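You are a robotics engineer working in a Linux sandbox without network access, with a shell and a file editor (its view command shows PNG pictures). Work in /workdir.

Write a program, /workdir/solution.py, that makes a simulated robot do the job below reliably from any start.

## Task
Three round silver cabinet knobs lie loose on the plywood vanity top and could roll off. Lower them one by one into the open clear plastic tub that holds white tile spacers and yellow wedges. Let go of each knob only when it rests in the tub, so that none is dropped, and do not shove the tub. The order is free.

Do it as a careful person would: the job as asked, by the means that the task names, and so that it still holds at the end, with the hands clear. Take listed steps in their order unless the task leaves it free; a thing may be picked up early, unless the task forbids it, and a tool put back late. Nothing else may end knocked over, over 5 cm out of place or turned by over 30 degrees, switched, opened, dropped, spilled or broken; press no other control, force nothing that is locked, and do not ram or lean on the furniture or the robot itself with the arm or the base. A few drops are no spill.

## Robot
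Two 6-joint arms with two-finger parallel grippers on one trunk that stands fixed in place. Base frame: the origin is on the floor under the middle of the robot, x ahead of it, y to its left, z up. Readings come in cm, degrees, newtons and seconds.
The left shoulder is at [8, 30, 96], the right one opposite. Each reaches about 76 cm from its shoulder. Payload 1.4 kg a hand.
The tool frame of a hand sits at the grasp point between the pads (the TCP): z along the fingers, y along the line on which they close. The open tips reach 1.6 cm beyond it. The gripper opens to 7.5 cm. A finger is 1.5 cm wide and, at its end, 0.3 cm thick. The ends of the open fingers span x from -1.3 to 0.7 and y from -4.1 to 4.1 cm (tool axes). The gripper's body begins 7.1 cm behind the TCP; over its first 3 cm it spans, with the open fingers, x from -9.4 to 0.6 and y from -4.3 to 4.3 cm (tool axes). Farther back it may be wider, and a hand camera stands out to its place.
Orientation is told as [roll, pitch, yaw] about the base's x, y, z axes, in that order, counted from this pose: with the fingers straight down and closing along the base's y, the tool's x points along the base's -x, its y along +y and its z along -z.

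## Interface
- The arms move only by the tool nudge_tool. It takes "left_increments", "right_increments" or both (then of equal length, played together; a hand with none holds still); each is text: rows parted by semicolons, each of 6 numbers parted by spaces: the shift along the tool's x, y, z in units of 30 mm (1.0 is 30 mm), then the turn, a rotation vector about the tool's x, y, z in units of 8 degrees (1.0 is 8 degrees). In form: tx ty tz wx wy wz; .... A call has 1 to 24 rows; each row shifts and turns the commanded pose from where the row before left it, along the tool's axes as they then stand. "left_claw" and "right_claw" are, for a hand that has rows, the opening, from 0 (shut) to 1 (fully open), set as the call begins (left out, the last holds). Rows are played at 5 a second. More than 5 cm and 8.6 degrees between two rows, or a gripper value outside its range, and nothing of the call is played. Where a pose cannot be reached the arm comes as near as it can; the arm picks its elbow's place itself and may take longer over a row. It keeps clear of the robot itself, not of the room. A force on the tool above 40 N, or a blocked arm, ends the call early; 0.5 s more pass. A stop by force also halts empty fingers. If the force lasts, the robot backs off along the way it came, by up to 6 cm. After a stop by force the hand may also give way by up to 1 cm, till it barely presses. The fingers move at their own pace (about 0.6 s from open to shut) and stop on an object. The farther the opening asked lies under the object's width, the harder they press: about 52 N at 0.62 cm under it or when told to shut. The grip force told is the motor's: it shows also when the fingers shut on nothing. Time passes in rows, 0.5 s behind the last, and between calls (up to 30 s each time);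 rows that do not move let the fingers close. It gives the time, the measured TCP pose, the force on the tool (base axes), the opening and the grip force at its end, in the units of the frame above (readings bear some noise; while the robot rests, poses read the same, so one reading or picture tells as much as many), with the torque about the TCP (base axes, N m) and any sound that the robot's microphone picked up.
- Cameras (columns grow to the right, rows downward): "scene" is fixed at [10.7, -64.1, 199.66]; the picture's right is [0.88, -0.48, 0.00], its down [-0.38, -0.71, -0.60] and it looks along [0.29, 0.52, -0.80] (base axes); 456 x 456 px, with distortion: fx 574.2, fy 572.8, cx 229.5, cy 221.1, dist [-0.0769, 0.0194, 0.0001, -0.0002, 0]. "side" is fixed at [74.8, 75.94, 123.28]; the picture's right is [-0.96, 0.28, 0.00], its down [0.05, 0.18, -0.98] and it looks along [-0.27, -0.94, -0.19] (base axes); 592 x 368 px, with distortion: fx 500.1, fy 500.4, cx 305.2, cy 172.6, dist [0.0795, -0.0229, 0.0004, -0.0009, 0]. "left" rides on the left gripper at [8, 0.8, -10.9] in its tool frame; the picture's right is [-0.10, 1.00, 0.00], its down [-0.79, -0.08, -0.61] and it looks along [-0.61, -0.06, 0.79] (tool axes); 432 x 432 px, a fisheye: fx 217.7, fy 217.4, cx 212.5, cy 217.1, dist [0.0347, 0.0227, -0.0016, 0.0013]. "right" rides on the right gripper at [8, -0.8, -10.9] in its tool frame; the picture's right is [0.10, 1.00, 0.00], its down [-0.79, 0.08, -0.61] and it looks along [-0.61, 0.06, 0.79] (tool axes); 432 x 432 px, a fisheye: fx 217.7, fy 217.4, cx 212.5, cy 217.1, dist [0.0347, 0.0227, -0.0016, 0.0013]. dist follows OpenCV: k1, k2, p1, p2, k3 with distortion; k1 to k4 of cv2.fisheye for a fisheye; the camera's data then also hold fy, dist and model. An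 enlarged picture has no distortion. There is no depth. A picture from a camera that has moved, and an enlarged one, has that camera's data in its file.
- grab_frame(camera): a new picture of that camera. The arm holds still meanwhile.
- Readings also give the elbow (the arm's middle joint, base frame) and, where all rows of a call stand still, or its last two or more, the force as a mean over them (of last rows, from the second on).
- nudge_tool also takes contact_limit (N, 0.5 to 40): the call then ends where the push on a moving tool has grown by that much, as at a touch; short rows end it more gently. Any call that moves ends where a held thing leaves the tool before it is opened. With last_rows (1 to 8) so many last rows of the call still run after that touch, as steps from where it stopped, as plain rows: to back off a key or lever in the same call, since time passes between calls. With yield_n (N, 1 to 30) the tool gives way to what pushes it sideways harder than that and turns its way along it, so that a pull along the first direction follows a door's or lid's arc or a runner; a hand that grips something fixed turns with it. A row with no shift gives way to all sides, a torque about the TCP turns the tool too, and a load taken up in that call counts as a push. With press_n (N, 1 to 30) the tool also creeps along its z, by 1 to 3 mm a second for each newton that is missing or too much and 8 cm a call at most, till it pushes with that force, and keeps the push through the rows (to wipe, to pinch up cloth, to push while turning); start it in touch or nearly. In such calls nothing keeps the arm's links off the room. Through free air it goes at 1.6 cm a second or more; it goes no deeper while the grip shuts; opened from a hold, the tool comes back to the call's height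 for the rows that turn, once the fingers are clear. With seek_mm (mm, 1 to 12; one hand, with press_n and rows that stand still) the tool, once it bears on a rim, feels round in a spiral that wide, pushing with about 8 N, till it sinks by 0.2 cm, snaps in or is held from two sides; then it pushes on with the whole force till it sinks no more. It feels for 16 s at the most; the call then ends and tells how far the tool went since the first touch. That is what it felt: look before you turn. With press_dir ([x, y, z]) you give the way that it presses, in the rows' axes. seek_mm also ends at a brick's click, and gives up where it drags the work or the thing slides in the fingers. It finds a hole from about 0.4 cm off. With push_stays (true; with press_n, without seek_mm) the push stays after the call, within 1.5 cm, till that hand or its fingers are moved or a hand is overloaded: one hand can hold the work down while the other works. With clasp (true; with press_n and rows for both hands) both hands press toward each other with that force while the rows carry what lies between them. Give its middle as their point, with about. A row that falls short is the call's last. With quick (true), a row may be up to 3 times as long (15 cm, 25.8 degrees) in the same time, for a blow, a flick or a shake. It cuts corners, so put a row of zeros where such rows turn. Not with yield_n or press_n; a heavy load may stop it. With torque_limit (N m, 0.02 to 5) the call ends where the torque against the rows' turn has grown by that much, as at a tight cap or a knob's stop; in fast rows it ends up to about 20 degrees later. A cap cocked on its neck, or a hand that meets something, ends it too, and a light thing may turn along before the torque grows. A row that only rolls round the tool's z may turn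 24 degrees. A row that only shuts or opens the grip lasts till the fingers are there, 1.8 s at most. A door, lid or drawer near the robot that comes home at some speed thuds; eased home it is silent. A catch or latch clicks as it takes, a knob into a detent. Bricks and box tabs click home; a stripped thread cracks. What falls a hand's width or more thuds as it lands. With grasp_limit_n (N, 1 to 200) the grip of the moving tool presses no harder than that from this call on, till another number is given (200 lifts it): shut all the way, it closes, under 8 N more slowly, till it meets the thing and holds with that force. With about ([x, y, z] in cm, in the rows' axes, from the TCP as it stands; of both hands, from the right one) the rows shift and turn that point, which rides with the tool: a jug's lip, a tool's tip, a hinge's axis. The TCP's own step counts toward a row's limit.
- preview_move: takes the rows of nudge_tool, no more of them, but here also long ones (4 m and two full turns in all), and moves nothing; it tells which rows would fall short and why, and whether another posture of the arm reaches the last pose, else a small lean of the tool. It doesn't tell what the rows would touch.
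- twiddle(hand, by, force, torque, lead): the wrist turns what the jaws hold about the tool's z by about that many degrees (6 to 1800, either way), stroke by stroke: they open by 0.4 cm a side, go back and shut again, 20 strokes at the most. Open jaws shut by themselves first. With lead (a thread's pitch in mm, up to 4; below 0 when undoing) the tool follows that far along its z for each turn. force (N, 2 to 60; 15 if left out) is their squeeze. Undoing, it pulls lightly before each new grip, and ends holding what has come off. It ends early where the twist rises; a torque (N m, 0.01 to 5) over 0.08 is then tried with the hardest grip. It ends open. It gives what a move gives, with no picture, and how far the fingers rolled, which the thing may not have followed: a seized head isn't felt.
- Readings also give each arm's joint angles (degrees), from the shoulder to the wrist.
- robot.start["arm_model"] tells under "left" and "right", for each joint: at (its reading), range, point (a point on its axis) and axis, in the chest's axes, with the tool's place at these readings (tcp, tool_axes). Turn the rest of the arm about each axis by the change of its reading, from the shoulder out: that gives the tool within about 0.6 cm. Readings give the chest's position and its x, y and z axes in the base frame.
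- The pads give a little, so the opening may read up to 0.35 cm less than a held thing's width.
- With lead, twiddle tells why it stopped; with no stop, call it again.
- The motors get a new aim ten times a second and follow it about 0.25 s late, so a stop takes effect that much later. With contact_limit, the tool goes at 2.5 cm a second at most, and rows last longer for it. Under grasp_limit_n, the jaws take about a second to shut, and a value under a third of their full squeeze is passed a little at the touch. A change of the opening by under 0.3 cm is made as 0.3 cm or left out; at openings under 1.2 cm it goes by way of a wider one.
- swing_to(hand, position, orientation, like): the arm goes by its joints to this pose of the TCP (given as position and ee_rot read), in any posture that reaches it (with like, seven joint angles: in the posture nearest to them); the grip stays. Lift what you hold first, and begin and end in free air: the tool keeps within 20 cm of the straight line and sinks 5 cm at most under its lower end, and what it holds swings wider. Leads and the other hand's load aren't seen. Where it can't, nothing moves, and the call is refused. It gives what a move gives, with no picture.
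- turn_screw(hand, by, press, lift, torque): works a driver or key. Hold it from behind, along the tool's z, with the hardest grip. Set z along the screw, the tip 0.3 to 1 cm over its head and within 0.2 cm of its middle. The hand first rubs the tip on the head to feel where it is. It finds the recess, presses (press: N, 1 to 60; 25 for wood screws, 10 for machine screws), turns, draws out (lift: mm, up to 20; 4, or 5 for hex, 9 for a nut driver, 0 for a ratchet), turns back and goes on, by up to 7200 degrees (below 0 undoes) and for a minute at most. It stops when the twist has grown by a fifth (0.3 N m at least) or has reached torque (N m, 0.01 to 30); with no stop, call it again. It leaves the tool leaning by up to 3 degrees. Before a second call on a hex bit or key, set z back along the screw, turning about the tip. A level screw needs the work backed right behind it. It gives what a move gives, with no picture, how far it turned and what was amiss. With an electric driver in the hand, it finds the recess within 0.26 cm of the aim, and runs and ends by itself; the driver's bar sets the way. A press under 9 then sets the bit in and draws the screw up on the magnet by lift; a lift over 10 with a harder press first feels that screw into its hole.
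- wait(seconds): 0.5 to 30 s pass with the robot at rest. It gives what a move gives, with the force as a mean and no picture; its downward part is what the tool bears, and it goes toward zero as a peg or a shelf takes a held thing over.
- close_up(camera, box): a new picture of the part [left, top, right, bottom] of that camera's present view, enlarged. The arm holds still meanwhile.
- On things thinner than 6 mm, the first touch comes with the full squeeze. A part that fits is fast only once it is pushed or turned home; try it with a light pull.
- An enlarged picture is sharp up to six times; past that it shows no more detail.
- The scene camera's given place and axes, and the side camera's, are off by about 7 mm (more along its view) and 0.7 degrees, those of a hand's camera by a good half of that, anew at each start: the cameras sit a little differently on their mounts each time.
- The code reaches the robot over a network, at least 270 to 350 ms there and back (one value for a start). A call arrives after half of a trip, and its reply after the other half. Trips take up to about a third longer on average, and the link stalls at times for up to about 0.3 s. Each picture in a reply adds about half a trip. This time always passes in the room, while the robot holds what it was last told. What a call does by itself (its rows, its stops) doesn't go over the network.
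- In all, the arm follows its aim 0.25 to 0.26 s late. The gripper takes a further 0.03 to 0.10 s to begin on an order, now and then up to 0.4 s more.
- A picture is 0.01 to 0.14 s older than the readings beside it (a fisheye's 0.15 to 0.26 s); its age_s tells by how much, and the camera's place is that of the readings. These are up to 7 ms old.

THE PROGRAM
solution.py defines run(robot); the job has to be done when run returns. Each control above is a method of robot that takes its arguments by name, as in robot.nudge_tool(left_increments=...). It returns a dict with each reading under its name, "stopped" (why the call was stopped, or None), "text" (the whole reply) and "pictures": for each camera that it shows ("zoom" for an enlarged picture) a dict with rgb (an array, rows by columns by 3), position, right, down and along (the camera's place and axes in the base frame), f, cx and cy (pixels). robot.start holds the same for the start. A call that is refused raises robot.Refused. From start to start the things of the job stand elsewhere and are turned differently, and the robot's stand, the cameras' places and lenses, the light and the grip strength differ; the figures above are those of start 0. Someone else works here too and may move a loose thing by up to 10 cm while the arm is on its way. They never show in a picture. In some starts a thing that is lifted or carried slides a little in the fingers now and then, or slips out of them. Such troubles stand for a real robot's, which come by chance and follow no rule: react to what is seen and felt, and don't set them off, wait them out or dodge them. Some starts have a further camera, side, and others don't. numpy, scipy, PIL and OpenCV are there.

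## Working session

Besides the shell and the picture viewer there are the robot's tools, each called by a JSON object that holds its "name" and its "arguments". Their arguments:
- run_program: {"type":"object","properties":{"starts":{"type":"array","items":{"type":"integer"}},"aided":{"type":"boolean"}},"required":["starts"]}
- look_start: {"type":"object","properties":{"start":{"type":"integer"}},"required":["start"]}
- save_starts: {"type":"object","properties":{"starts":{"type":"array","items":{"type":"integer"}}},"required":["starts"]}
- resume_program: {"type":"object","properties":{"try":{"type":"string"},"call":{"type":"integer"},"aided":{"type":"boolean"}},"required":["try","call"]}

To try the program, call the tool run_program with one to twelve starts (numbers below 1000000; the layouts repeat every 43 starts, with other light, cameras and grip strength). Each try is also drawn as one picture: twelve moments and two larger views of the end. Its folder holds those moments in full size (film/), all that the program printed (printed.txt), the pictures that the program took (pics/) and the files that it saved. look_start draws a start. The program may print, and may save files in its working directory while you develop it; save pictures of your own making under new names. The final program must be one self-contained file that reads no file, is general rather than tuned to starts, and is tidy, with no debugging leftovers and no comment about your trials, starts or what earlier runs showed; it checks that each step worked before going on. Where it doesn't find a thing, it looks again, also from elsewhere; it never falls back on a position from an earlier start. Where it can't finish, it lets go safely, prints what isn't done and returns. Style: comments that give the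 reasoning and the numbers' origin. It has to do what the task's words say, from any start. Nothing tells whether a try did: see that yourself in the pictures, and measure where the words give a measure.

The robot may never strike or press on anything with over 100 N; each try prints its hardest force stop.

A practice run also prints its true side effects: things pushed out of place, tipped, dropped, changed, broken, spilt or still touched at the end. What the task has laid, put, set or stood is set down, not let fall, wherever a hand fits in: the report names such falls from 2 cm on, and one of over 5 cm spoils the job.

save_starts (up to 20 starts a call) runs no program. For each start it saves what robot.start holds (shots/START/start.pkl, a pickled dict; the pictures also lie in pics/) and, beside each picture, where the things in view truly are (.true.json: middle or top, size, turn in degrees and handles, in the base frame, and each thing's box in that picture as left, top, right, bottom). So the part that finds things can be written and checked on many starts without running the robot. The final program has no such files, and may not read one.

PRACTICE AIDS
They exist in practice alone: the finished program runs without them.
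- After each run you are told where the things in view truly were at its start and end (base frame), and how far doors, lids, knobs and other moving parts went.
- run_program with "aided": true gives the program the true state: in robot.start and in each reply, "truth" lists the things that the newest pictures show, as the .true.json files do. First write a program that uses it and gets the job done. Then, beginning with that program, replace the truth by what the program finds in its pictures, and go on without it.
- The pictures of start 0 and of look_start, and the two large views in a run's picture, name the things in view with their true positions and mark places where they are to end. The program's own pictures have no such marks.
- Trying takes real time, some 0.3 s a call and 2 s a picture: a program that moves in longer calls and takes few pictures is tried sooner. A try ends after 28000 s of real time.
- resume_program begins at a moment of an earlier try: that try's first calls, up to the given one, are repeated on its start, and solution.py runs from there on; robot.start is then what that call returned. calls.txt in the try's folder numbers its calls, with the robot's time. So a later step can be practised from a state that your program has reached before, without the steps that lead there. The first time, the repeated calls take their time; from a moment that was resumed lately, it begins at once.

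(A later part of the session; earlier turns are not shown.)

```bash
cd /workdir && sed -n 900,1340p solution.py
```

```text
        """Correct the hand's pose by a thing that rests on the vanity, and give the thing's own pose.

        The thing's height tells the hand's. If it stands, its slant tells the hand's slant. If it is
        expected at a place, the difference is put down to the hand, as far as that is in doubt; but
        a much greater one means that the thing has been moved."""
        if stands(seen):
            upright = spun(0.8 * np.cross(seen.axes[:, 2], UP))  # a part of it is the fit's own noise
            seen = seen.turned_about(self.hand.at, upright)
            self.twist = self.reading.axes.T @ upright @ self.hand.axes
        thing = resting(seen)
        change = UP * (thing.at - seen.at)
        if expected is not None:
            aside = (expected.place(KNOB_MIDDLE) - thing.place(KNOB_MIDDLE)) * [1, 1, 0]
            if np.linalg.norm(aside) < self.doubt + 1:
                aside = limited(aside, self.doubt)
                thing, change, self.doubt = thing.moved(aside), change + aside, 0.0
        self.offset = self.offset + change
        return thing


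# ---------------------------------------------------------------------------------------- planning

PICK_OPENING = 4.6  # 0.7 cm to spare on either side of a knob's head
PICK_HOVER = 6.0  # from this high the hand camera sees a knob well, and the fingers clear it by 3.5 cm
PICK_TILT = 40  # about what it takes to reach into the tub, so that the knob lands nearly level
RELEASE_OPENING = 3.8  # no wider, to keep off the tub's walls and the other knobs
RIM_HOVER = 3.0  # a knob crosses the tub's rim so high: the stretched arm sags by up to 1.4 cm
DIP = 3.0  # while it is drawn back, the joints' friction and lag let a hand sink so far below its line
KNOB_SPACING = 3.7  # between knobs in the tub: a head's width and a finger
BERTH = 2.7  # so far from the tub's lip and the box a knob can be lifted with a centimetre to spare
ROOMY = 2.5  # more clearance than this is worth nothing more
TIGHT = 0.1  # and less than this is no way to go
STROKE = 3.0  # a pushed knob stays on the pad for so long

Stance = namedtuple("Stance", "opening pose")
Task = namedtuple("Task", "arm knob stance taker")  # with a taker, the arm only slides the knob to where that gets it
Plan = namedtuple("Plan", "hand hover score way strokes", defaults=(None, 0))


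class Room:
    """What the hands have to keep clear of. The cloth and the mask are too low and far back to matter."""

    def __init__(self):
        self.tub = self.box = None
        self.loose = []  # knobs on the vanity
        self.stowed = []  # knobs in the tub, in its frame

    def inside_tub(self, points):
        """How far the points lie within the rim, seen from above."""
        if self.tub is None:
            return np.full(np.shape(points)[:-1], -np.inf)
        return -rounded_rectangle(self.tub.local(points)[..., :2], TUB_HALF, TUB_CORNER)

    def off_tub(self, points):
        return -self.inside_tub(points) - TUB_LIP

    def off_box(self, points):
        return rounded_rectangle(self.box.local(points)[..., :2], BOX_HALF, 0.5)

    def berth(self, point):
        """The shift that takes a point beside the tub or the box to where a hand can go straight up."""
        if self.tub is None or self.inside_tub(point) > 0:
            return np.zeros(3)
        return way_out(self.off_tub, point, BERTH) + way_out(self.off_box, point, BERTH)

    def around(self, knob):
        """The room as it is taken to be when that knob is fetched.

        A knob that touches a wall leaves the fingers next to no room, and the errors of measurement
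        would often leave none. So walls count as at least half a centimetre off the knob."""
        room, middle = copy.copy(self), knob.place(KNOB_WAIST)
        room.loose = [other for other in self.loose if other is not knob]
        wanted = KNOB_WIDTH / 2 + 0.5
        overhang = TUB_LIP - TUB_WALL + TUB_DRAFT * (TUB_HEIGHT - 1)
        room.tub = self.tub.moved(-way_out(self.off_tub, middle, wanted - overhang))
        room.box = self.box.moved(-way_out(self.off_box, middle, wanted))
        return room

    def clearance(self, arm, hands, shape):
        """For each pose, the smallest gap between the arm and anything else."""
        points, radii = arm.balls(hands, shape)
        height = points[..., 2] - TOP
        inside = self.inside_tub(points) - TUB_DRAFT * np.maximum(TUB_HEIGHT - height, 0)
        thickness = np.interp(TUB_HEIGHT - height - radii, [1, 2.5], [TUB_LIP, TUB_WALL])
        # Down among the spacers the tub is solid.
        off_wall = np.maximum(np.where(height < SPACER_TOP / 2, -np.inf, inside), -inside - thickness)
        gaps = np.where(radii > 0, height, np.inf)  # the fingers are meant to come down to the top
        for aside, top in ((off_wall, TUB_HEIGHT), (self.off_box(points), BOX_HEIGHT)):
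            gaps = np.minimum(gaps, np.hypot(np.maximum(aside, 0), np.maximum(height - top, 0)))
        # Brushing a knob does less harm than touching the tub or the box, so 1.2 cm less will do.
        for knob in self.loose + [self.tub @ knob for knob in self.stowed]:
            gaps = np.minimum(gaps, np.linalg.norm(points - knob.place(KNOB_MIDDLE), axis=-1) - KNOB_RADIUS + 1.2)
        return np.min(gaps - radii, axis=1)


def rate_descents(arm, room, hands, lift, shape, aside=0.0):
    """For each pose a hover above it, and the worth of the clearance on the way down; -inf if there is none."""
    hovers = arm.linkage.raised(hands, lift).moved(aside)
    usable = arm.reaches(hands) & arm.reaches(hovers)
    gaps = np.where(usable, ROOMY, -np.inf)
    for share in (0, 0.3, 0.65, 1):
        usable &= gaps > TIGHT
        if usable.any():
            on_the_way = hands[usable].towards(hovers[usable], share)
            gaps[usable] = np.minimum(gaps[usable], room.clearance(arm, on_the_way, shape))
    # The hand's place is known to about 0.4 cm, so the first 0.7 cm of clearance count double.
    return hovers, np.where(gaps > TIGHT, np.minimum(gaps, 2 * gaps - 0.7), -np.inf)


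def endwise(knob, axes=SQUARE):
    """Whether hands with these axes close more along the knob's axis than across it."""
    return np.abs(axes[..., 1] @ knob.axes[:, 2]) > 0.66


def grip_point(knob, axes=SQUARE):
    """Where the pads take a knob: across its rim, or by its two flat ends. Anywhere else it tapers, and slips."""
    return np.where(endwise(knob, axes)[..., None], knob.place(KNOB_WAIST), knob.place(KNOB_RIM))


def grip_pose(knob, axes):
    """The hand with the knob between its pads. The tips go down to the vanity, or 1 cm under the grip.

    Seen from the side a finger ends in a square corner; the knob goes to the middle of its width."""
    point = grip_point(knob, axes)
    depth = np.minimum(point[..., 2:] - TOP, 1.0)
    ahead = np.clip(depth / np.tan(2 * np.arccos(-axes[..., 2:, 2])), -0.3, 0.3)
    return Pose(point - depth * UP - ahead * heading_of(axes), axes)


def rake_pose(knob, axes):
    """The hand with its nearly shut fingers just beyond a standing knob's neck, like a fork.

    Narrow and high up, they need 0.6 cm less room on either side than for a grip. A banked fork goes
    lower, or its upper finger would catch the knob by the top and tip it."""
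    return Pose(knob.at + (1.3 - 0.6 * np.abs(axes[..., 2:, 1])) * UP + 1.4 * heading_of(axes), axes)


GRIP = Stance(PICK_OPENING, grip_pose)
RAKE = Stance(2.0, rake_pose)


def plan_pick(arm, room, knob):
    """The best way for the arm to come down on a knob."""
    turn, tilt = combinations(np.arange(-90, 91, 7.5), np.arange(10, 56, 2.5))
    hands = grip_pose(knob, aimed(bearing(knob.at - arm.linkage.base) + turn, tilt))
    aside = room.berth(knob.place(KNOB_WAIST))
    hovers, gaps = rate_descents(arm, room.around(knob), hands, PICK_HOVER, hand_balls(PICK_OPENING), aside)
    # Closing askew on a lying knob would spin it away.
    across = np.abs(hands.axes[:, :, 1] @ knob.axes[:, 2])
    along = np.abs(np.cross(hands.axes[:, :, 1], UP) @ knob.axes[:, 2])
    scores = gaps - 0.005 * np.abs(turn) - 0.015 * np.abs(tilt - PICK_TILT) - 6 * np.minimum(across, along) ** 2
    best = scores.argmax()
    return Plan(hands[best], hovers[best], scores[best])


def plan_lookout(arm, room, hover, backs):
    """A pose at one of these distances behind the hover, where the doubt in the hand's place can do no harm."""
    back, lift, turn = combinations(backs, [0, 3, 6], [0, -40, 40])
    away = turned("Z", turn) @ -heading_of(hover.axes)
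    poses = Pose(hover.at + back[:, None] * away + np.outer(lift, UP), np.tile(hover.axes, (len(back), 1, 1)))
    gaps = room.clearance(arm, poses, hand_balls(arm.width, arm.held))
    enough = np.minimum(gaps, max(arm.doubt, ARM_DOUBT) + 0.7)
    return poses[np.argmax(np.where(arm.reaches(poses), enough, -np.inf))]


def plan_slide(arm, room, knob, stance, taker):
    """How the arm can slide a knob along the vanity to where the taker gets it.

    It rakes the knob back out of a tight spot, or pushes it over to the other arm with the flat of a finger."""
    if stance is RAKE:  # it needs no level grip, so the hand's wide body may bank away from a wall
        direction, turn_step, banks, shape = [-1, 0, 0], 2.5, np.arange(-20, 21, 5), hand_balls(stance.opening)
    else:  # the knob lies against one finger, so the hand is half a centimetre off centre
        direction, turn_step, banks = [0, np.sign(taker.linkage.base[1]), 0], 15, [0]
        shape = hand_balls(stance.opening + 1)
    rest = room.around(knob)
    # The front edge is not seen, but the box stands back from it, so its middle marks safe ground.
    nearest = min(knob.at[0] - 1, room.box.at[0] - 2)
    best = Plan(None, None, -np.inf)
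    tilt, bank = combinations(np.arange(15, 56, 2.5), banks)
    costs = 0.005 * np.abs(tilt - PICK_TILT) + 0.015 * np.abs(bank)
    for heading in sorted(np.arange(-60, 61, turn_step), key=abs):
        way, axes = turned("Z", heading) @ direction, aimed(heading, tilt, bank)
        hands = stance.pose(knob, axes)
        hovers, gaps = rate_descents(arm, rest, hands, PICK_HOVER, shape, room.berth(knob.place(KNOB_WAIST)))
        for strokes in range(1, 7):
            shift, bound = strokes * STROKE * way, np.max(gaps - costs) - 0.1 * strokes
            if knob.at[0] + shift[0] < nearest or bound <= best.score:
                break
            gaps = np.minimum(gaps, rate_descents(arm, rest, hands.moved(shift), PICK_HOVER, shape)[1])
            # The knob may stop a centimetre short.
            scores = np.minimum(gaps - costs, plan_pick(taker, rest, knob.moved(shift - way)).score) - 0.1 * strokes
            if scores.max() > best.score:
                chosen = np.argmax(gaps - costs)
                best = Plan(hands[chosen], hovers[chosen], scores.max(), way, strokes)
    return best


def plan_task(room, task):
    arm, knob, stance, taker = task
    return plan_pick(arm, room, knob) if taker is None else plan_slide(arm, room, knob, stance, taker)


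def support_height(spots):
    """How high a knob first touches at spots in the tub's frame: on the highest point under its head."""
    under = turned("Z", np.arange(0, 360, 30)) @ [KNOB_WIDTH / 2, 0, 0]
    return fill_height(spots[..., None, :] + under).max(axis=-1)


def unsteadiness(spots):
    """How much a knob would upset the loose wedges, as a cost in cm of clearance.

    Neighbours slope opposite ways, so the steps between them grow towards the ends. Over a thin end
    a knob pries the neighbours apart. On a thick end it stands flat, if it keeps off the edge; but
    that of the second wedge has spacers under one side only, and would roll over."""
    wedges = Pose.stack(wedge_poses())
    nearest = np.abs(spots[:, 1:2] - wedges.at[:, 1]).argmin(axis=1)
    along, across, _ = np.einsum("ni,nij->jn", spots - wedges.at[nearest], wedges.axes[nearest])
    return 0.35 * along**2 * ((along < 0) | (np.abs(across) > 0.5) | (nearest == 1))


# Spots on the wedges where a knob may be set down, in the tub's frame.
SPOTS = np.stack(combinations(np.arange(-3.75, 3.8, 0.75), np.arange(-4.8, 4.9, 0.8), [0.0]), axis=-1)
SPOTS[:, 2] = support_height(SPOTS)


def plan_drops(arm, room, held, spots):
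    """For each of the spots, the best way to set down a knob that is held so."""
    turn, tilt = combinations(np.arange(-50, 51, 10), np.arange(25, 68, 1.5))
    axes = aimed(bearing(room.tub.at - arm.linkage.base) + turn, tilt)
    knobs = Pose(np.zeros((len(axes), 3)), axes) @ held
    undersides = np.c_[knobs.place(KNOB_MIDDLE)[:, :2], lowest_point(knobs)]
    places = room.tub.place(spots)[:, None] - undersides
    hands = Pose(places.reshape(-1, 3), np.tile(axes, (len(spots), 1, 1)))
    lift = np.repeat(TUB_HEIGHT + RIM_HOVER - spots[:, 2], len(axes))
    hovers, gaps = rate_descents(arm, room, hands, lift, hand_balls(RELEASE_OPENING, held))
    # A knob that lands on an edge sinks flat when it is let go: the less of that, the better.
    slant = np.abs(np.degrees(np.arccos(np.clip(knobs.axes[:, 2, 2, None], -1, 1))) - KNOB_SLANTS).min(axis=1)
    # The last 1.5 cm of the arm's reach are the least steady.
    gaps -= 0.2 * np.clip(1.5 - arm.linkage.solve(arm.as_read(hands))[1], 0, 1)
    scores = gaps.reshape(len(spots), -1) - 0.003 * np.abs(turn) - 0.015 * slant - unsteadiness(spots)[:, None]
    for knob in room.stowed:
        scores -= crowding(spots, knob.place(KNOB_MIDDLE))[:, None]
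    best = np.arange(len(spots)) * len(axes) + scores.argmax(axis=1)
    return Plan(hands[best], hovers[best], scores.max(axis=1))


def crowding(one, other):
    return 1.5 * np.maximum(KNOB_SPACING - np.linalg.norm((one - other)[..., :2], axis=-1), 0)


def allot(ratings):
    """One of the SPOTS for each knob, given how each rates them, such that the worst off does best."""
    choices = combinations(*[np.argsort(-rating)[:60] for rating in ratings])
    scores = np.array([np.maximum(rating[spots], -9) for rating, spots in zip(ratings, choices)])
    worth = scores.min(axis=0) + 0.3 * scores.mean(axis=0)
    for one, other in itertools.combinations(choices, 2):
        worth -= crowding(SPOTS[one], SPOTS[other])
    return [spots[worth.argmax()] for spots in choices]


def plan_route(arm, room, goal):
    """Straight legs from the hand to the goal, by way of the gate or of poses above and behind the two."""
    start, shape = arm.hand, hand_balls(arm.width, arm.held)
    ends = Pose.stack([start, goal])
    lift, back, side, end = combinations([0, 2, 5, 9, 15], [0, 5, 10, 16, 22], [-6, 0, 6], [0, 1])
    outward = unit((ends.at - arm.linkage.base) * [1, 1, 0])[end]
    lift = lift + ends.at[:, 2].max() - ends.at[end, 2]
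    shifts = np.outer(lift, UP) - back[:, None] * outward + side[:, None] * np.cross(UP, outward)
    behind = Pose.stack([arm.gate, *ends[end].moved(shifts)])
    # Lifting by the shoulder alone takes no more reach than the end itself, however little that has to spare.
    lift, end = combinations([3, 6, 9, 12, 16, 22], [0, 1])
    above = arm.linkage.raised(ends[end], lift)
    vias = Pose.stack([*behind[arm.reaches(behind)], *above[arm.reaches(above, -1)]])
    usable = room.clearance(arm, vias, shape) > 1
    if arm.held is not None:  # a knob is not carried out over the floor
        usable &= vias.at[:, 0] > ends.at[:, 0].min() - 1
    nodes = Pose.stack([start, goal, *vias[usable]])
    wanted = 1.5 + max(arm.doubt, ARM_DOUBT)
    least = min(0.3, room.clearance(arm, ends, shape).min() - 0.1)
    spare = min(0.0, arm.linkage.solve(arm.as_read(ends))[1].min()) - 0.2

    def surcharge(one, other):
        leg = nodes[one].line_to(nodes[other], 1.0, 4)
        gaps = room.clearance(arm, leg, shape)
        if gaps.min() < least or not arm.reaches(leg, spare)[1:].all():
            return np.inf
        stretch = np.linalg.norm((leg.at - arm.linkage.base)[:, :2], axis=1)
        sunk = leg.moved(-np.outer(np.clip(stretch[0] - stretch, 0, DIP), UP))
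        return 2 * np.sum(np.maximum(wanted - np.minimum(gaps, room.clearance(arm, sunk, shape)), 0) ** 2)

    # Legs are costed by length and turn first, and for clearance only once the best route uses them.
    costs = 3 + np.linalg.norm(nodes.at[:, None] - nodes.at, axis=-1) + 0.1 * nodes[:, None].angle_to(nodes)
    checked = set()
    while True:
        totals, following = dijkstra(costs, indices=1, return_predecessors=True)
        if not np.isfinite(totals[0]):
            raise Setback(f"the {arm.name} arm has no clear way")
        route = [0]
        while route[-1] != 1:
            route.append(following[route[-1]])
        fresh = set(zip(route, route[1:])) - checked
        if not fresh:
            return nodes[route[1:]]
        for one, other in fresh:
            costs[other, one] += surcharge(one, other)
        checked |= fresh


# ---------------------------------------------------------------------------------------- the job

KNOB_MATCH = 0.3  # a knob scores 0.4 to 0.65, the edges of other things up to 0.25
TUB_MATCH = 0.25  # the wedges score 0.4 to 0.7, a fit that is off by one of them up to 0.25
CREEP = 0.16  # three times the hand's scatter fore and aft; a touch of under 1 N slides it so far ahead
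STALL = (1.6, 3.0)  # in free air the hand hangs up to 1 cm above its command, seldom 2; more means a support
ROUNDS = 18  # three knobs, a slide for each, and room for setbacks


def apart(one, other):
    return np.linalg.norm((one.place(KNOB_MIDDLE) - other.place(KNOB_MIDDLE))[:2])


def count_near(knob, others, distance):
    return sum(apart(knob, other) < distance for other in others)


def best_of(ratings):
    return np.max(list(ratings.values()), axis=0)


def on_pads(knob, slack=0.0):
    """Whether a knob, given in the hand's frame, lies where the pads take it, or within the slack of that.

    A standing knob's rim is only 0.4 cm up, where the pads' corners are 0.5 cm wide."""
    x, y, z = grip_point(knob)
    return x < slack - 0.13 and z < slack + 0.03 and x > z - 1.0 and abs(y) < 0.45


def right_width(knob, width):
    """Closed on that knob, the fingers read up to 0.35 cm too little; on its taper, still less."""
    return (KNOB_PROFILE[-1, 1] if endwise(knob) else KNOB_WIDTH) - 0.45 < width < KNOB_WIDTH + 0.25


class Job:
    def __init__(self, robot):
        self.scene = Camera(robot, "scene")
        self.arms = [Arm(robot, name) for name in ("left", "right")]
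        self.room = Room()
        self.hidden = []  # the loose knobs that only a hand camera has seen
        self.visits = []  # the knobs that an arm has gone for, where they stood then
        self.misses = []  # those of them that it did not find there
        self.origin = None  # a pose above where the knob in hand was taken from

    @property
    def missing(self):
        return max(KNOB_COUNT - len(self.room.stowed) - len(self.room.loose), 0)

    def run(self):
        for _ in range(ROUNDS):
            try:
                if self.room.box is None:
                    self.park()
                self.survey()
                task = self.choose()
                if task is None:
                    break
                self.visits.append(copy.copy(task.knob))
                plan = self.approach(task)
                if task.taker is None:
                    self.pick(task.arm, task.knob, plan)
                    self.stow(task.arm)
                elif task.stance is RAKE:
                    self.rake(task.arm, task.knob, plan)
                else:
                    self.push(task.arm, task.knob, plan)
            except Setback as setback:
                print(f"Setback: {setback}.")
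            finally:
                for arm in self.arms:
                    self.withdraw(arm)
        self.report()

    def report(self):
        print(f"{len(self.room.stowed)} of {KNOB_COUNT} knobs were set down in the tub.")
        for knob in self.room.loose:
            surely = "may still be" if knob in self.hidden else "is still"
            print(f"Not done: a knob {surely} on the vanity, at x {knob.at[0]:.0f}, y {knob.at[1]:.0f}.")
        if self.room.tub is None:
            print("Not done: the tub was not found.")
        elif self.missing or any(knob in self.hidden for knob in self.room.loose):
            print("Not done: a knob is not accounted for. If it slipped, it may lie in the tub.")

    # Moving

    def park(self):
        for arm in self.arms:
            measured = arm.find_fingers()
            # The hands start just in front of the vanity's edge and below it, so they rise first.
            for via in (arm.hand.moved(UP * (arm.gate.at - arm.hand.at)), arm.gate, arm.home):
                arm.move(via, step=3)
            if not measured:
                arm.find_fingers()

    def travel(self, arm, goal):
        for via in plan_route(arm, self.room, goal):
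            arm.doubt = max(arm.doubt, min(ARM_DOUBT, arm.doubt + 0.1 * np.linalg.norm(via.at - arm.hand.at)))
            arm.move(via, step=3 if arm.held is None else 2)
            arm.settle(via.at, 0.8)

    def rise(self, arm, height):
        """Up, and away from a wall next to them, until the fingers and their load are so high over the vanity."""
        bottom = arm.hand.at[2] if arm.held is None else min(arm.hand.at[2], lowest_point(arm.hand @ arm.held))
        if bottom < TOP + height - 0.5:
            goal = arm.linkage.raised(arm.hand, TOP + height - bottom).moved(self.room.berth(arm.hand.at))
            arm.move(goal)
            arm.settle(goal.at, 0.8)

    def get_clear(self, arm):
        in_tub = self.room.inside_tub(arm.hand.at) > -2.5 and arm.hand.at[2] > TOP + 1
        self.rise(arm, TUB_HEIGHT + RIM_HOVER if in_tub else PICK_HOVER)

    def go_back(self, arm):
        """Carry the held knob to above where it came from."""
        if np.linalg.norm((arm.hand.at - self.origin.at)[:2]) > 3:
            self.get_clear(arm)
            self.travel(arm, self.origin)

    def withdraw(self, arm):
        """Take the arm home. A knob that it still holds is first put down where it came from, or else right below."""
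        for may_carry in (True, True, False):
            try:
                if arm.held is not None and may_carry:
                    self.go_back(arm)
                if arm.held is not None:
                    self.set_back(arm)
                if self.room.box is not None and np.linalg.norm(arm.hand.at - arm.home.at) > 6:
                    self.get_clear(arm)
                    self.travel(arm, arm.home)
                return
            except Setback as setback:
                print(f"Setback: {setback}.")
```

```bash
cd /workdir && sed -n 1340,1749p solution.py
```

```text
    # Finding things from afar

    def survey(self):
        """Find the box, the tub and the loose knobs; with the hand cameras what the scene camera lacks."""
        view = self.scene.look()
        rough, _ = find_box(view)
        box, quality = find_box(self.scene.close_up(rough.at + BOX_HEIGHT * UP, 14))
        if self.room.box is None or quality > 0.5:  # 0.7 to 0.9 with the whole lid in sight
            self.room.box = box
        self.find_tub(self.scene, view)
        earlier, self.room.loose = self.room.loose, []
        self.find_knobs(self.scene, view)
        # A knob that the scene camera doesn't show stays on the list until a hand finds it gone.
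        self.hidden = [knob for knob in earlier if not count_near(knob, self.room.loose, 4.5)][: self.missing]
        self.room.loose += self.hidden
        for outwards, arm in itertools.product((-25, 10), self.arms):
            if self.room.tub is not None and not self.missing:
                return
            self.look_around(arm, outwards)

    def look_around(self, arm, outwards):
        """From high above the front edge, with the fingers out of its way, a hand camera sees all the top."""
        try:
            self.travel(arm, arm.outstretched(outwards, 36, 27, 46))
            view = arm.look()
            if self.room.tub is None:
                self.find_tub(arm, view)
            self.hidden += self.find_knobs(arm, view)
        except Setback as setback:
            print(f"Setback: {setback}.")
        self.withdraw(arm)

    def find_tub(self, camera, view):
        known = self.room.tub
        guesses = guess_tub(view, known)
        if not guesses:
            return False
        near = camera.close_up(guesses[0].place(TubShape.middle), 11)
        tub, quality = match_tub(near, guesses, self.room.stowed, tilt=0.7)
        tub = on_vanity(near, tub, TubShape.middle)
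        # Knobs shift and hide the wedges, so the first sight holds unless the tub has clearly been moved.
        if known is None or not tub_stayed(view, known) or (quality > 0.4 and tub.angle_to(known) > 12):
            self.room.tub = tub
        return True

    def find_knobs(self, camera, view):
        """Check knob-like blobs in close-ups until no knob is missing; gives the new ones."""
        found = []
        guesses = [guess for guess in knob_candidates(view) if self.room.inside_tub(guess.at) < 0]
        for rank, guess in enumerate(guesses):
            # Even with all knobs in the tub, the likeliest blob is checked.
            if rank and not self.missing:
                break
            # A knob that has rolled up to the tub mirrors it and merges with it, so it ranks and scores lower.
            beside_tub = self.room.off_tub(guess.at) < BERTH
            if rank >= 10 and not beside_tub:
                continue
            near = camera.close_up(guess.place(KNOB_MIDDLE), 7)
            if camera is self.scene:
                knob, quality = match_knob(near, attitudes(guess), 1.2)
                knob = on_vanity(near, knob, KNOB_MIDDLE)
            else:  # the hand's slant is in doubt, so the knob's size tells the range better
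                knob, quality = match_knob(near, attitudes(guess), 1.2, (0.88, 1.0, 1.12))
                knob = resting(knob)
            matches = quality > KNOB_MATCH + (-0.03 if beside_tub else 0.03)
            known = count_near(knob, self.room.loose, 2.5 if camera is self.scene else 5)
            refuted = count_near(knob, self.misses, 1.5) >= 2
            if matches and not known and not refuted and not self.shows_in_tub(near, knob):
                self.room.loose.append(knob)
                found.append(knob)
        return found

    def shows_in_tub(self, view, knob):
        """A knob in the tub stands higher, so when it is taken to rest on the vanity it may come out behind the tub."""
        stowed = [self.room.tub @ other for other in self.room.stowed]
        point = knob.place(KNOB_WAIST)
        return self.room.inside_tub(point) > 0 or in_line(view.pose.at, point, stowed)

    # Deciding

    def options(self):
        """For each loose knob that can be got at: the tasks that may serve, with their ratings of the spots."""
        model = Pose.standing(0, 0)
        held = grip_pose(model, aimed(0, PICK_TILT)).inverse() @ model
        drops = {arm: plan_drops(arm, self.room, held, SPOTS).score for arm in self.arms}

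        def rating(score, taker):
            # Near a knob the hand knows the box and the tub only through the scene camera: 0.4 cm less well.
            return np.minimum(score - 0.4, drops[taker]) + 0.1 * (score - ROOMY)

        for knob in self.room.loose:
            picks = {arm: plan_pick(arm, self.room, knob).score for arm in self.arms}
            ratings = {Task(arm, knob, GRIP, None): rating(picks[arm], arm) for arm in self.arms}
            if best_of(ratings).max() < 0.6:
                for arm, stance, taker in itertools.product(self.arms, (GRIP, RAKE), self.arms):
                    if picks[taker] < 1 and (stands(knob) if stance is RAKE else arm is not taker):
                        task = Task(arm, knob, stance, taker)
                        ratings[task] = rating(plan_task(self.room, task).score, taker) - 0.2
            if np.isfinite(best_of(ratings).max()):
                yield ratings

    def choose(self):
        """The next task, if there is one."""
        options = list(self.options())[:KNOB_COUNT] if self.room.tub is not None and self.room.loose else []
        if not options:
            return None
        choices = []
        for ratings, spot in zip(options, allot([best_of(ratings) for ratings in options])):
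            task = max(ratings, key=lambda task: (ratings[task][spot], ratings[task].max()))
            # A knob that gave trouble waits, and far spots come first, so that no hand reaches over a knob.
            tries = count_near(task.knob, self.visits, 2)
            reach = np.linalg.norm(self.room.tub.place(SPOTS[spot]) - task.arm.linkage.base)
            choices.append((task, (-tries, task.taker is not None, reach)))
        return max(choices, key=by_score)[0]

    # Taking a knob

    def match_near(self, arm, knob, reach):
        view = arm.close_up(knob.place(KNOB_MIDDLE), 2.2 + reach)
        seen, quality = match_knob(view, [knob], reach, 1 + np.linspace(-0.12, 0.12, 5))
        if quality < KNOB_MATCH + 0.05:
            # It may have rolled or toppled. Among so many guesses, chance matches score a little higher.
            other, score = match_knob(view, attitudes(knob), reach, (0.92, 1.0, 1.08))
            seen, quality = max((seen, quality), (other, score - 0.05), key=by_score)
        if quality < KNOB_MATCH:
            self.miss(arm, knob)
        return seen

    def miss(self, arm, knob):
        arm.doubt = SCENE_DOUBT  # the hand may as well be out of place as the knob
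        self.room.loose.remove(knob)
        self.misses.append(self.visits[-1])
        raise Setback("the knob is not where it was")

    def sight_knob(self, arm, knob, reach):
        """Look at a knob on the vanity, and correct its pose and the hand's height and slant."""
        seen = self.match_near(arm, knob, reach)
        if self.room.inside_tub(seen.place(KNOB_WAIST)) > 1 + arm.doubt:  # it shows through the wall
            self.miss(arm, knob)
        found = arm.learn(seen)
        knob.at, knob.axes = found.at, found.axes

    def align_with_scene(self, arm, knob):
        """Find the hand's error by a knob that the scene camera has placed, or by the tub if that is near."""
        by_tub = self.room.off_tub(knob.at) < BERTH + 1 and self.sight_tub(arm)
        if knob in self.hidden:
            return
        seen = self.match_near(arm, knob, arm.doubt + 2 * by_tub + 1)
        nearest = min(self.room.loose, key=lambda other: apart(other, seen))
        if by_tub:
            # Seen flat through the wall, the wedges' range is a centimetre in doubt: the smaller gap holds.
            if self.room.off_tub(seen.place(KNOB_WAIST)) < self.room.off_tub(nearest.place(KNOB_WAIST)):
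                return
            arm.doubt = ARM_DOUBT
        if apart(nearest, seen) > 2 and count_near(knob, self.visits, 1) == 1:
            # So great an error may as well be a knob that has been moved since.
            if match_knob(self.scene.close_up(nearest.place(KNOB_MIDDLE), 7), [nearest], 0.5)[1] < KNOB_MATCH:
                raise Setback("the knob may have been moved")
        arm.learn(seen, nearest)
        for other in self.arms:
            if other.doubt == SCENE_DOUBT:
                other.offset, other.doubt = arm.offset * [1, 1, 0], 2.5

    def plan(self, task):
        plan = plan_task(self.room, task)
        if not np.isfinite(plan.score):
            raise Setback("the knob is out of this arm's reach after all")
        return plan

    def approach(self, task):
        """Bring the fingers to just above the knob, and give the plan as it stands then."""
        arm, knob, stance, _ = task
        arm.open(stance.opening)
        hover = self.plan(task).hover
        lookout = plan_lookout(arm, self.room, hover, (0, 3, 6, 9))
        if not np.allclose(lookout.at, hover.at):
            self.travel(arm, lookout)
            self.align_with_scene(arm, knob)
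        for attempt in range(3):
            plan = self.plan(task)
            if attempt and np.linalg.norm(plan.hover.at - arm.hand.at) < 3 and plan.hover.angle_to(arm.hand) < 10:
                break
            self.travel(arm, plan.hover)
            if attempt == 0:
                self.align_with_scene(arm, knob)
            self.sight_knob(arm, knob, arm.doubt + 2.5)
        # At half the height the tips are still above the knob, and its place is seen to a millimetre.
        self.hover_over(arm, knob, stance.pose(knob, plan.hand.axes).towards(plan.hover, 0.5))
        return plan

    def hover_over(self, arm, knob, goal):
        arm.move(goal)
        arm.settle(np.r_[goal.at[:2], arm.hand.at[2]], 0.25)
        self.sight_knob(arm, knob, 1.2)

    def straddle(self, arm, knob, axes):
        """Set the fingertips down beside the knob. They don't slide on the vanity, so they aim from above it."""
        for _ in range(4):
            self.hover_over(arm, knob, arm.linkage.raised(grip_pose(knob, axes), 1.2))
            goal = grip_pose(knob, axes)
            arm.move(goal)
            arm.settle(goal.at, 0.22)
            self.sight_knob(arm, knob, 1.0)
            if on_pads(arm.hand.inverse() @ knob):
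                return
        raise Setback("the fingers did not get round the knob")

    def push(self, arm, knob, plan):
        for _ in range(plan.strokes):
            self.straddle(arm, knob, plan.hand.axes)
            arm.settle(arm.hand.at + 0.25 * UP, 0.15)  # or the fingertips would stick on the vanity
            touch = arm.hand.at + (PICK_OPENING - KNOB_WIDTH) / 2 * plan.way
            goal = touch + STROKE * plan.way
            arm.shift(goal - arm.hand.at)
            arm.settle(goal, 0.5)
            knob.at = knob.at + max((arm.hand.at - touch) @ plan.way, 0) * plan.way
            self.sight_knob(arm, knob, 1.8)
        arm.move(grip_pose(knob, plan.hand.axes))

    def rake(self, arm, knob, plan):
        """Draw a knob back along the vanity with the fingers as a fork. They don't close on it."""
        self.hover_over(arm, knob, arm.linkage.raised(rake_pose(knob, plan.hand.axes), 1.2))
        hooked = rake_pose(knob, plan.hand.axes)
        arm.move(hooked)
        arm.settle(hooked.at, 0.25)
        # The hand sinks as it is drawn back, so it goes by half strokes and is set right after each.
        for half in range(1, 2 * plan.strokes + 1):
            before, goal = arm.hand.at, hooked.at + half * STROKE / 2 * plan.way
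            arm.shift(goal - before)
            arm.settle(goal, 0.3)
            knob.at = knob.at + (arm.hand.at - before) * [1, 1, 0]
            self.sight_knob(arm, knob, 1.8)
        arm.open(RAKE.opening + 1)  # or the knob might stay wedged in the fork

    def sight_held(self, arm):
        """Measure how the knob sits in the fingers; it may have slid, swung square to the pads, or rolled."""
        knob, closing = arm.hand @ arm.held, arm.hand.axes[:, 1]
        likely = [np.zeros(3)]
        if endwise(arm.held):
            likely.append(np.cross(knob.axes[:, 2], closing) * np.sign(knob.axes[:, 2] @ closing))
        # Its rings look alike, so a roll (by 0.3 radians here) is believed only where nothing else matches.
        rolls = [0.3 * side * axis for axis in (closing, np.cross(closing, UP)) for side in (1, -1)]
        view = arm.close_up(knob.place(KNOB_MIDDLE), 3.2)
        # The fingers hide part of the outline, so less of a match will do where the knob is likely to be.
        for turns, least in ((likely, 0.8 * KNOB_MATCH), (rolls, 1.1 * KNOB_MATCH)):
            guesses = [knob.turned_about(grip_point(knob, arm.hand.axes), spun(turn)) for turn in turns]
            seen, quality = match_knob(view, guesses, 0.8, (0.95, 1.0, 1.05))
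            held = arm.hand.inverse() @ seen
            if quality > least and abs(grip_point(held)[1]) < 0.3:
                arm.held = held
                return

    def pick(self, arm, knob, plan):
        self.straddle(arm, knob, plan.hand.axes)
        arm.shut(SOFT_GRIP)
        # The pads give 0.05 cm more under the firm grip. More than that, and a low rim is creeping off them.
        least = arm.width - 0.09 if stands(knob) else 0

        def holds(held):
            return arm.width > least and right_width(held, arm.width)

        if holds(arm.hand.inverse() @ knob):
            arm.shut(FIRM_GRIP)
        if not holds(arm.hand.inverse() @ knob):
            arm.open(PICK_OPENING)
            raise Setback("the fingers did not close squarely on the knob")
        arm.held = arm.hand.inverse() @ knob
        self.origin = arm.linkage.raised(arm.hand, 5).moved(self.room.berth(arm.hand.at))
        self.room.loose.remove(knob)
        self.rise(arm, 2)
        self.sight_held(arm)
        if not holds(arm.held) or not on_pads(arm.held, 0.15):
            raise Setback("the grip was too poor to carry the knob")

    # Setting it down

    def descend(self, arm, floor):
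        """Lower the held knob until it bears on something, and tell its height over the floor then.

        The force readings are too coarse to feel a touch, and the stretched arm wavers up and down by
        half a centimetre. But fore and aft it is steady, until a touch bends the soft wrist."""
        ahead = heading_of(arm.hand.axes)
        leads, free_lag = [], 0.0
        while True:
            gap = lowest_point(arm.hand @ arm.held) - floor
            leads.append(arm.lead)
            bend = np.median(leads, axis=0) - arm.lead
            if gap < -2:  # deeper than the spacers give
                return np.inf
            if gap > 1:  # the lag that the hand has well above the floor is no sign of a touch
                free_lag = -arm.lead[2]
            stalled = -arm.lead[2] > np.clip(free_lag + 0.7, *STALL)
            # Where no touch is expected yet it takes a clearer sign, and where one is overdue a fainter one.
            if stalled or bend @ ahead > CREEP * np.interp(gap, [-0.2, 0.6], [0.4, 1.6]):
                if bend[2] > 0.25:  # take off the pressure that has built up, but not so much that the knob lifts
                    arm.shift((bend[2] - 0.1) * UP)
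                return gap
            arm.shift(-np.clip(gap / 3, 0.2, 1.0) * UP)

    def set_back(self, arm):
        """Put the held knob down on the vanity, straight below."""
        # As the joints change direction their friction can feel like a touch; a true one is felt again.
        for _ in range(4):
            if self.descend(arm, TOP) < 0.7:
                break
        self.room.loose.append(resting(arm.hand @ arm.held))
        arm.open(PICK_OPENING)

    def sight_tub(self, arm):
        """Correct the hand's pose by the wedges, if they are seen well enough where they are expected."""
        slant = 1.5 + arm.doubt  # the hand's slant is off by about a degree more for each cm of doubt
        seen, quality = match_tub(arm.look(), [self.room.tub], self.room.stowed, slant)
        reach = max(arm.doubt, ARM_DOUBT) + 1.2  # the last sight may have been that much off too
        error = np.linalg.norm(seen.at - self.room.tub.at)
        likely = error < reach and seen.angle_to(resting(seen)) < 2.5 * slant
        # Wedges that a knob has pushed apart still match a little, so a larger correction needs a better match.
        if quality < TUB_MATCH + 0.04 * error or not likely:
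            return False
        arm.doubt = reach
        self.room.tub = arm.learn(seen, self.room.tub)
        return True

    def choose_spot(self, arm, barred):
        rating = plan_drops(arm, self.room, arm.held, SPOTS).score
        for spot in barred:
            rating = rating - 0.15 * crowding(SPOTS, spot)
        others = [best_of(ratings) for ratings in self.options()]
        if others:  # a knob that is set down near the arm would be in the way of the later ones
            reach = np.linalg.norm(self.room.tub.place(SPOTS) - arm.linkage.base, axis=1)
            rating = rating + 0.03 * (reach - reach.mean())
        if not np.isfinite(rating.max()):
            raise Setback("no spot in the tub is in reach")
        return SPOTS[allot([rating] + others[: KNOB_COUNT - 1])[0]]

    def plan_drop(self, arm, spot):
        """The best way to set the held knob down at the spot or next to it, and the height of its support."""
        near = SPOTS[np.linalg.norm((SPOTS - spot)[:, :2], axis=1) < 1.1]
        plans = plan_drops(arm, self.room, arm.held, near)
        best = np.argmax(plans.score - 0.8 * np.linalg.norm(near - spot, axis=1))
        if not np.isfinite(plans.score[best]):
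            raise Setback("the spot in the tub is out of reach after all")
        return plans.hand[best], plans.hover[best], TOP + near[best][2]

    def look_into_tub(self, arm, spot):
        """Right above the tub the camera looks past the wedges, so the hand first looks from short of it."""
        _, hover, _ = self.plan_drop(arm, spot)
        self.travel(arm, plan_lookout(arm, self.room, hover, (8, 6, 4, 0)))
        self.sight_held(arm)
        return self.sight_tub(arm)

    def lower_into_tub(self, arm, spot, tolerance):
        for attempt in range(3):
            goal, hover, floor = self.plan_drop(arm, spot)
            if attempt and np.linalg.norm(hover.at - arm.hand.at) < 1.5 and hover.angle_to(arm.hand) < 12:
                break
            self.travel(arm, hover)
            self.sight_tub(arm)
        for share in (0.9, 0.6, 0.35):
            via = goal.towards(hover, share)
            arm.move(via, step=0.7)
            arm.settle(np.r_[via.at[:2], arm.hand.at[2]], 0.25)
            if share < 0.9:
                self.sight_tub(arm)
        self.sight_held(arm)
        if self.descend(arm, floor) > tolerance:
            raise Setback("the knob did not come to rest on the wedges")

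    def stow(self, arm):
        barred = []
        # The touch comes within 0.4 cm of the expected height, unless the wedges have been shifted.
        for tolerance in (0.4, 0.55, 0.7, 0.85):
            try:
                barred.append(self.choose_spot(arm, barred))
                if self.look_into_tub(arm, barred[-1]):
                    barred[-1] = self.choose_spot(arm, barred[:-1])  # the hand's error is known better now
                elif len(barred) == 1 and not tub_stayed(self.scene.look(), self.room.tub):
                    raise Setback("the tub is not seen where it was")
                self.lower_into_tub(arm, barred[-1], tolerance)
                break
            except Setback as setback:
                if arm.held is None:
                    raise
                print(f"Setback: {setback}.")
            # Back where the knob came from, the arm is out of the cameras' way.
            self.go_back(arm)
            tub = self.room.tub
            if not self.find_tub(self.scene, self.scene.look()):
                self.find_tub(arm, arm.look())
            if self.room.tub is not tub:
                barred = []
        else:
            raise Setback("the knob could not be set down in the tub")
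        knob = arm.hand @ arm.held
        self.room.stowed.append(self.room.tub.inverse() @ knob)
        arm.open(RELEASE_OPENING, rise=0.8)  # or the empty fingers would sink on, and lever up a wedge
        self.get_clear(arm)
        self.sight_stowed(arm, knob)

    def sight_stowed(self, arm, knob):
        """See where the knob just released has settled, so that the next ones keep off it."""
        level = UP * (lowest_point(knob) - TOP)
        guesses = [guess.moved(level) for guess in attitudes(knob)]
        seen, quality = match_knob(arm.close_up(knob.place(KNOB_MIDDLE), 4), guesses, 1.2, (0.95, 1.0, 1.05))
        if quality > KNOB_MATCH and apart(seen, knob) < 2.5:
            self.room.stowed[-1] = self.room.tub.inverse() @ seen


def run(robot):
    Job(robot).run()
```

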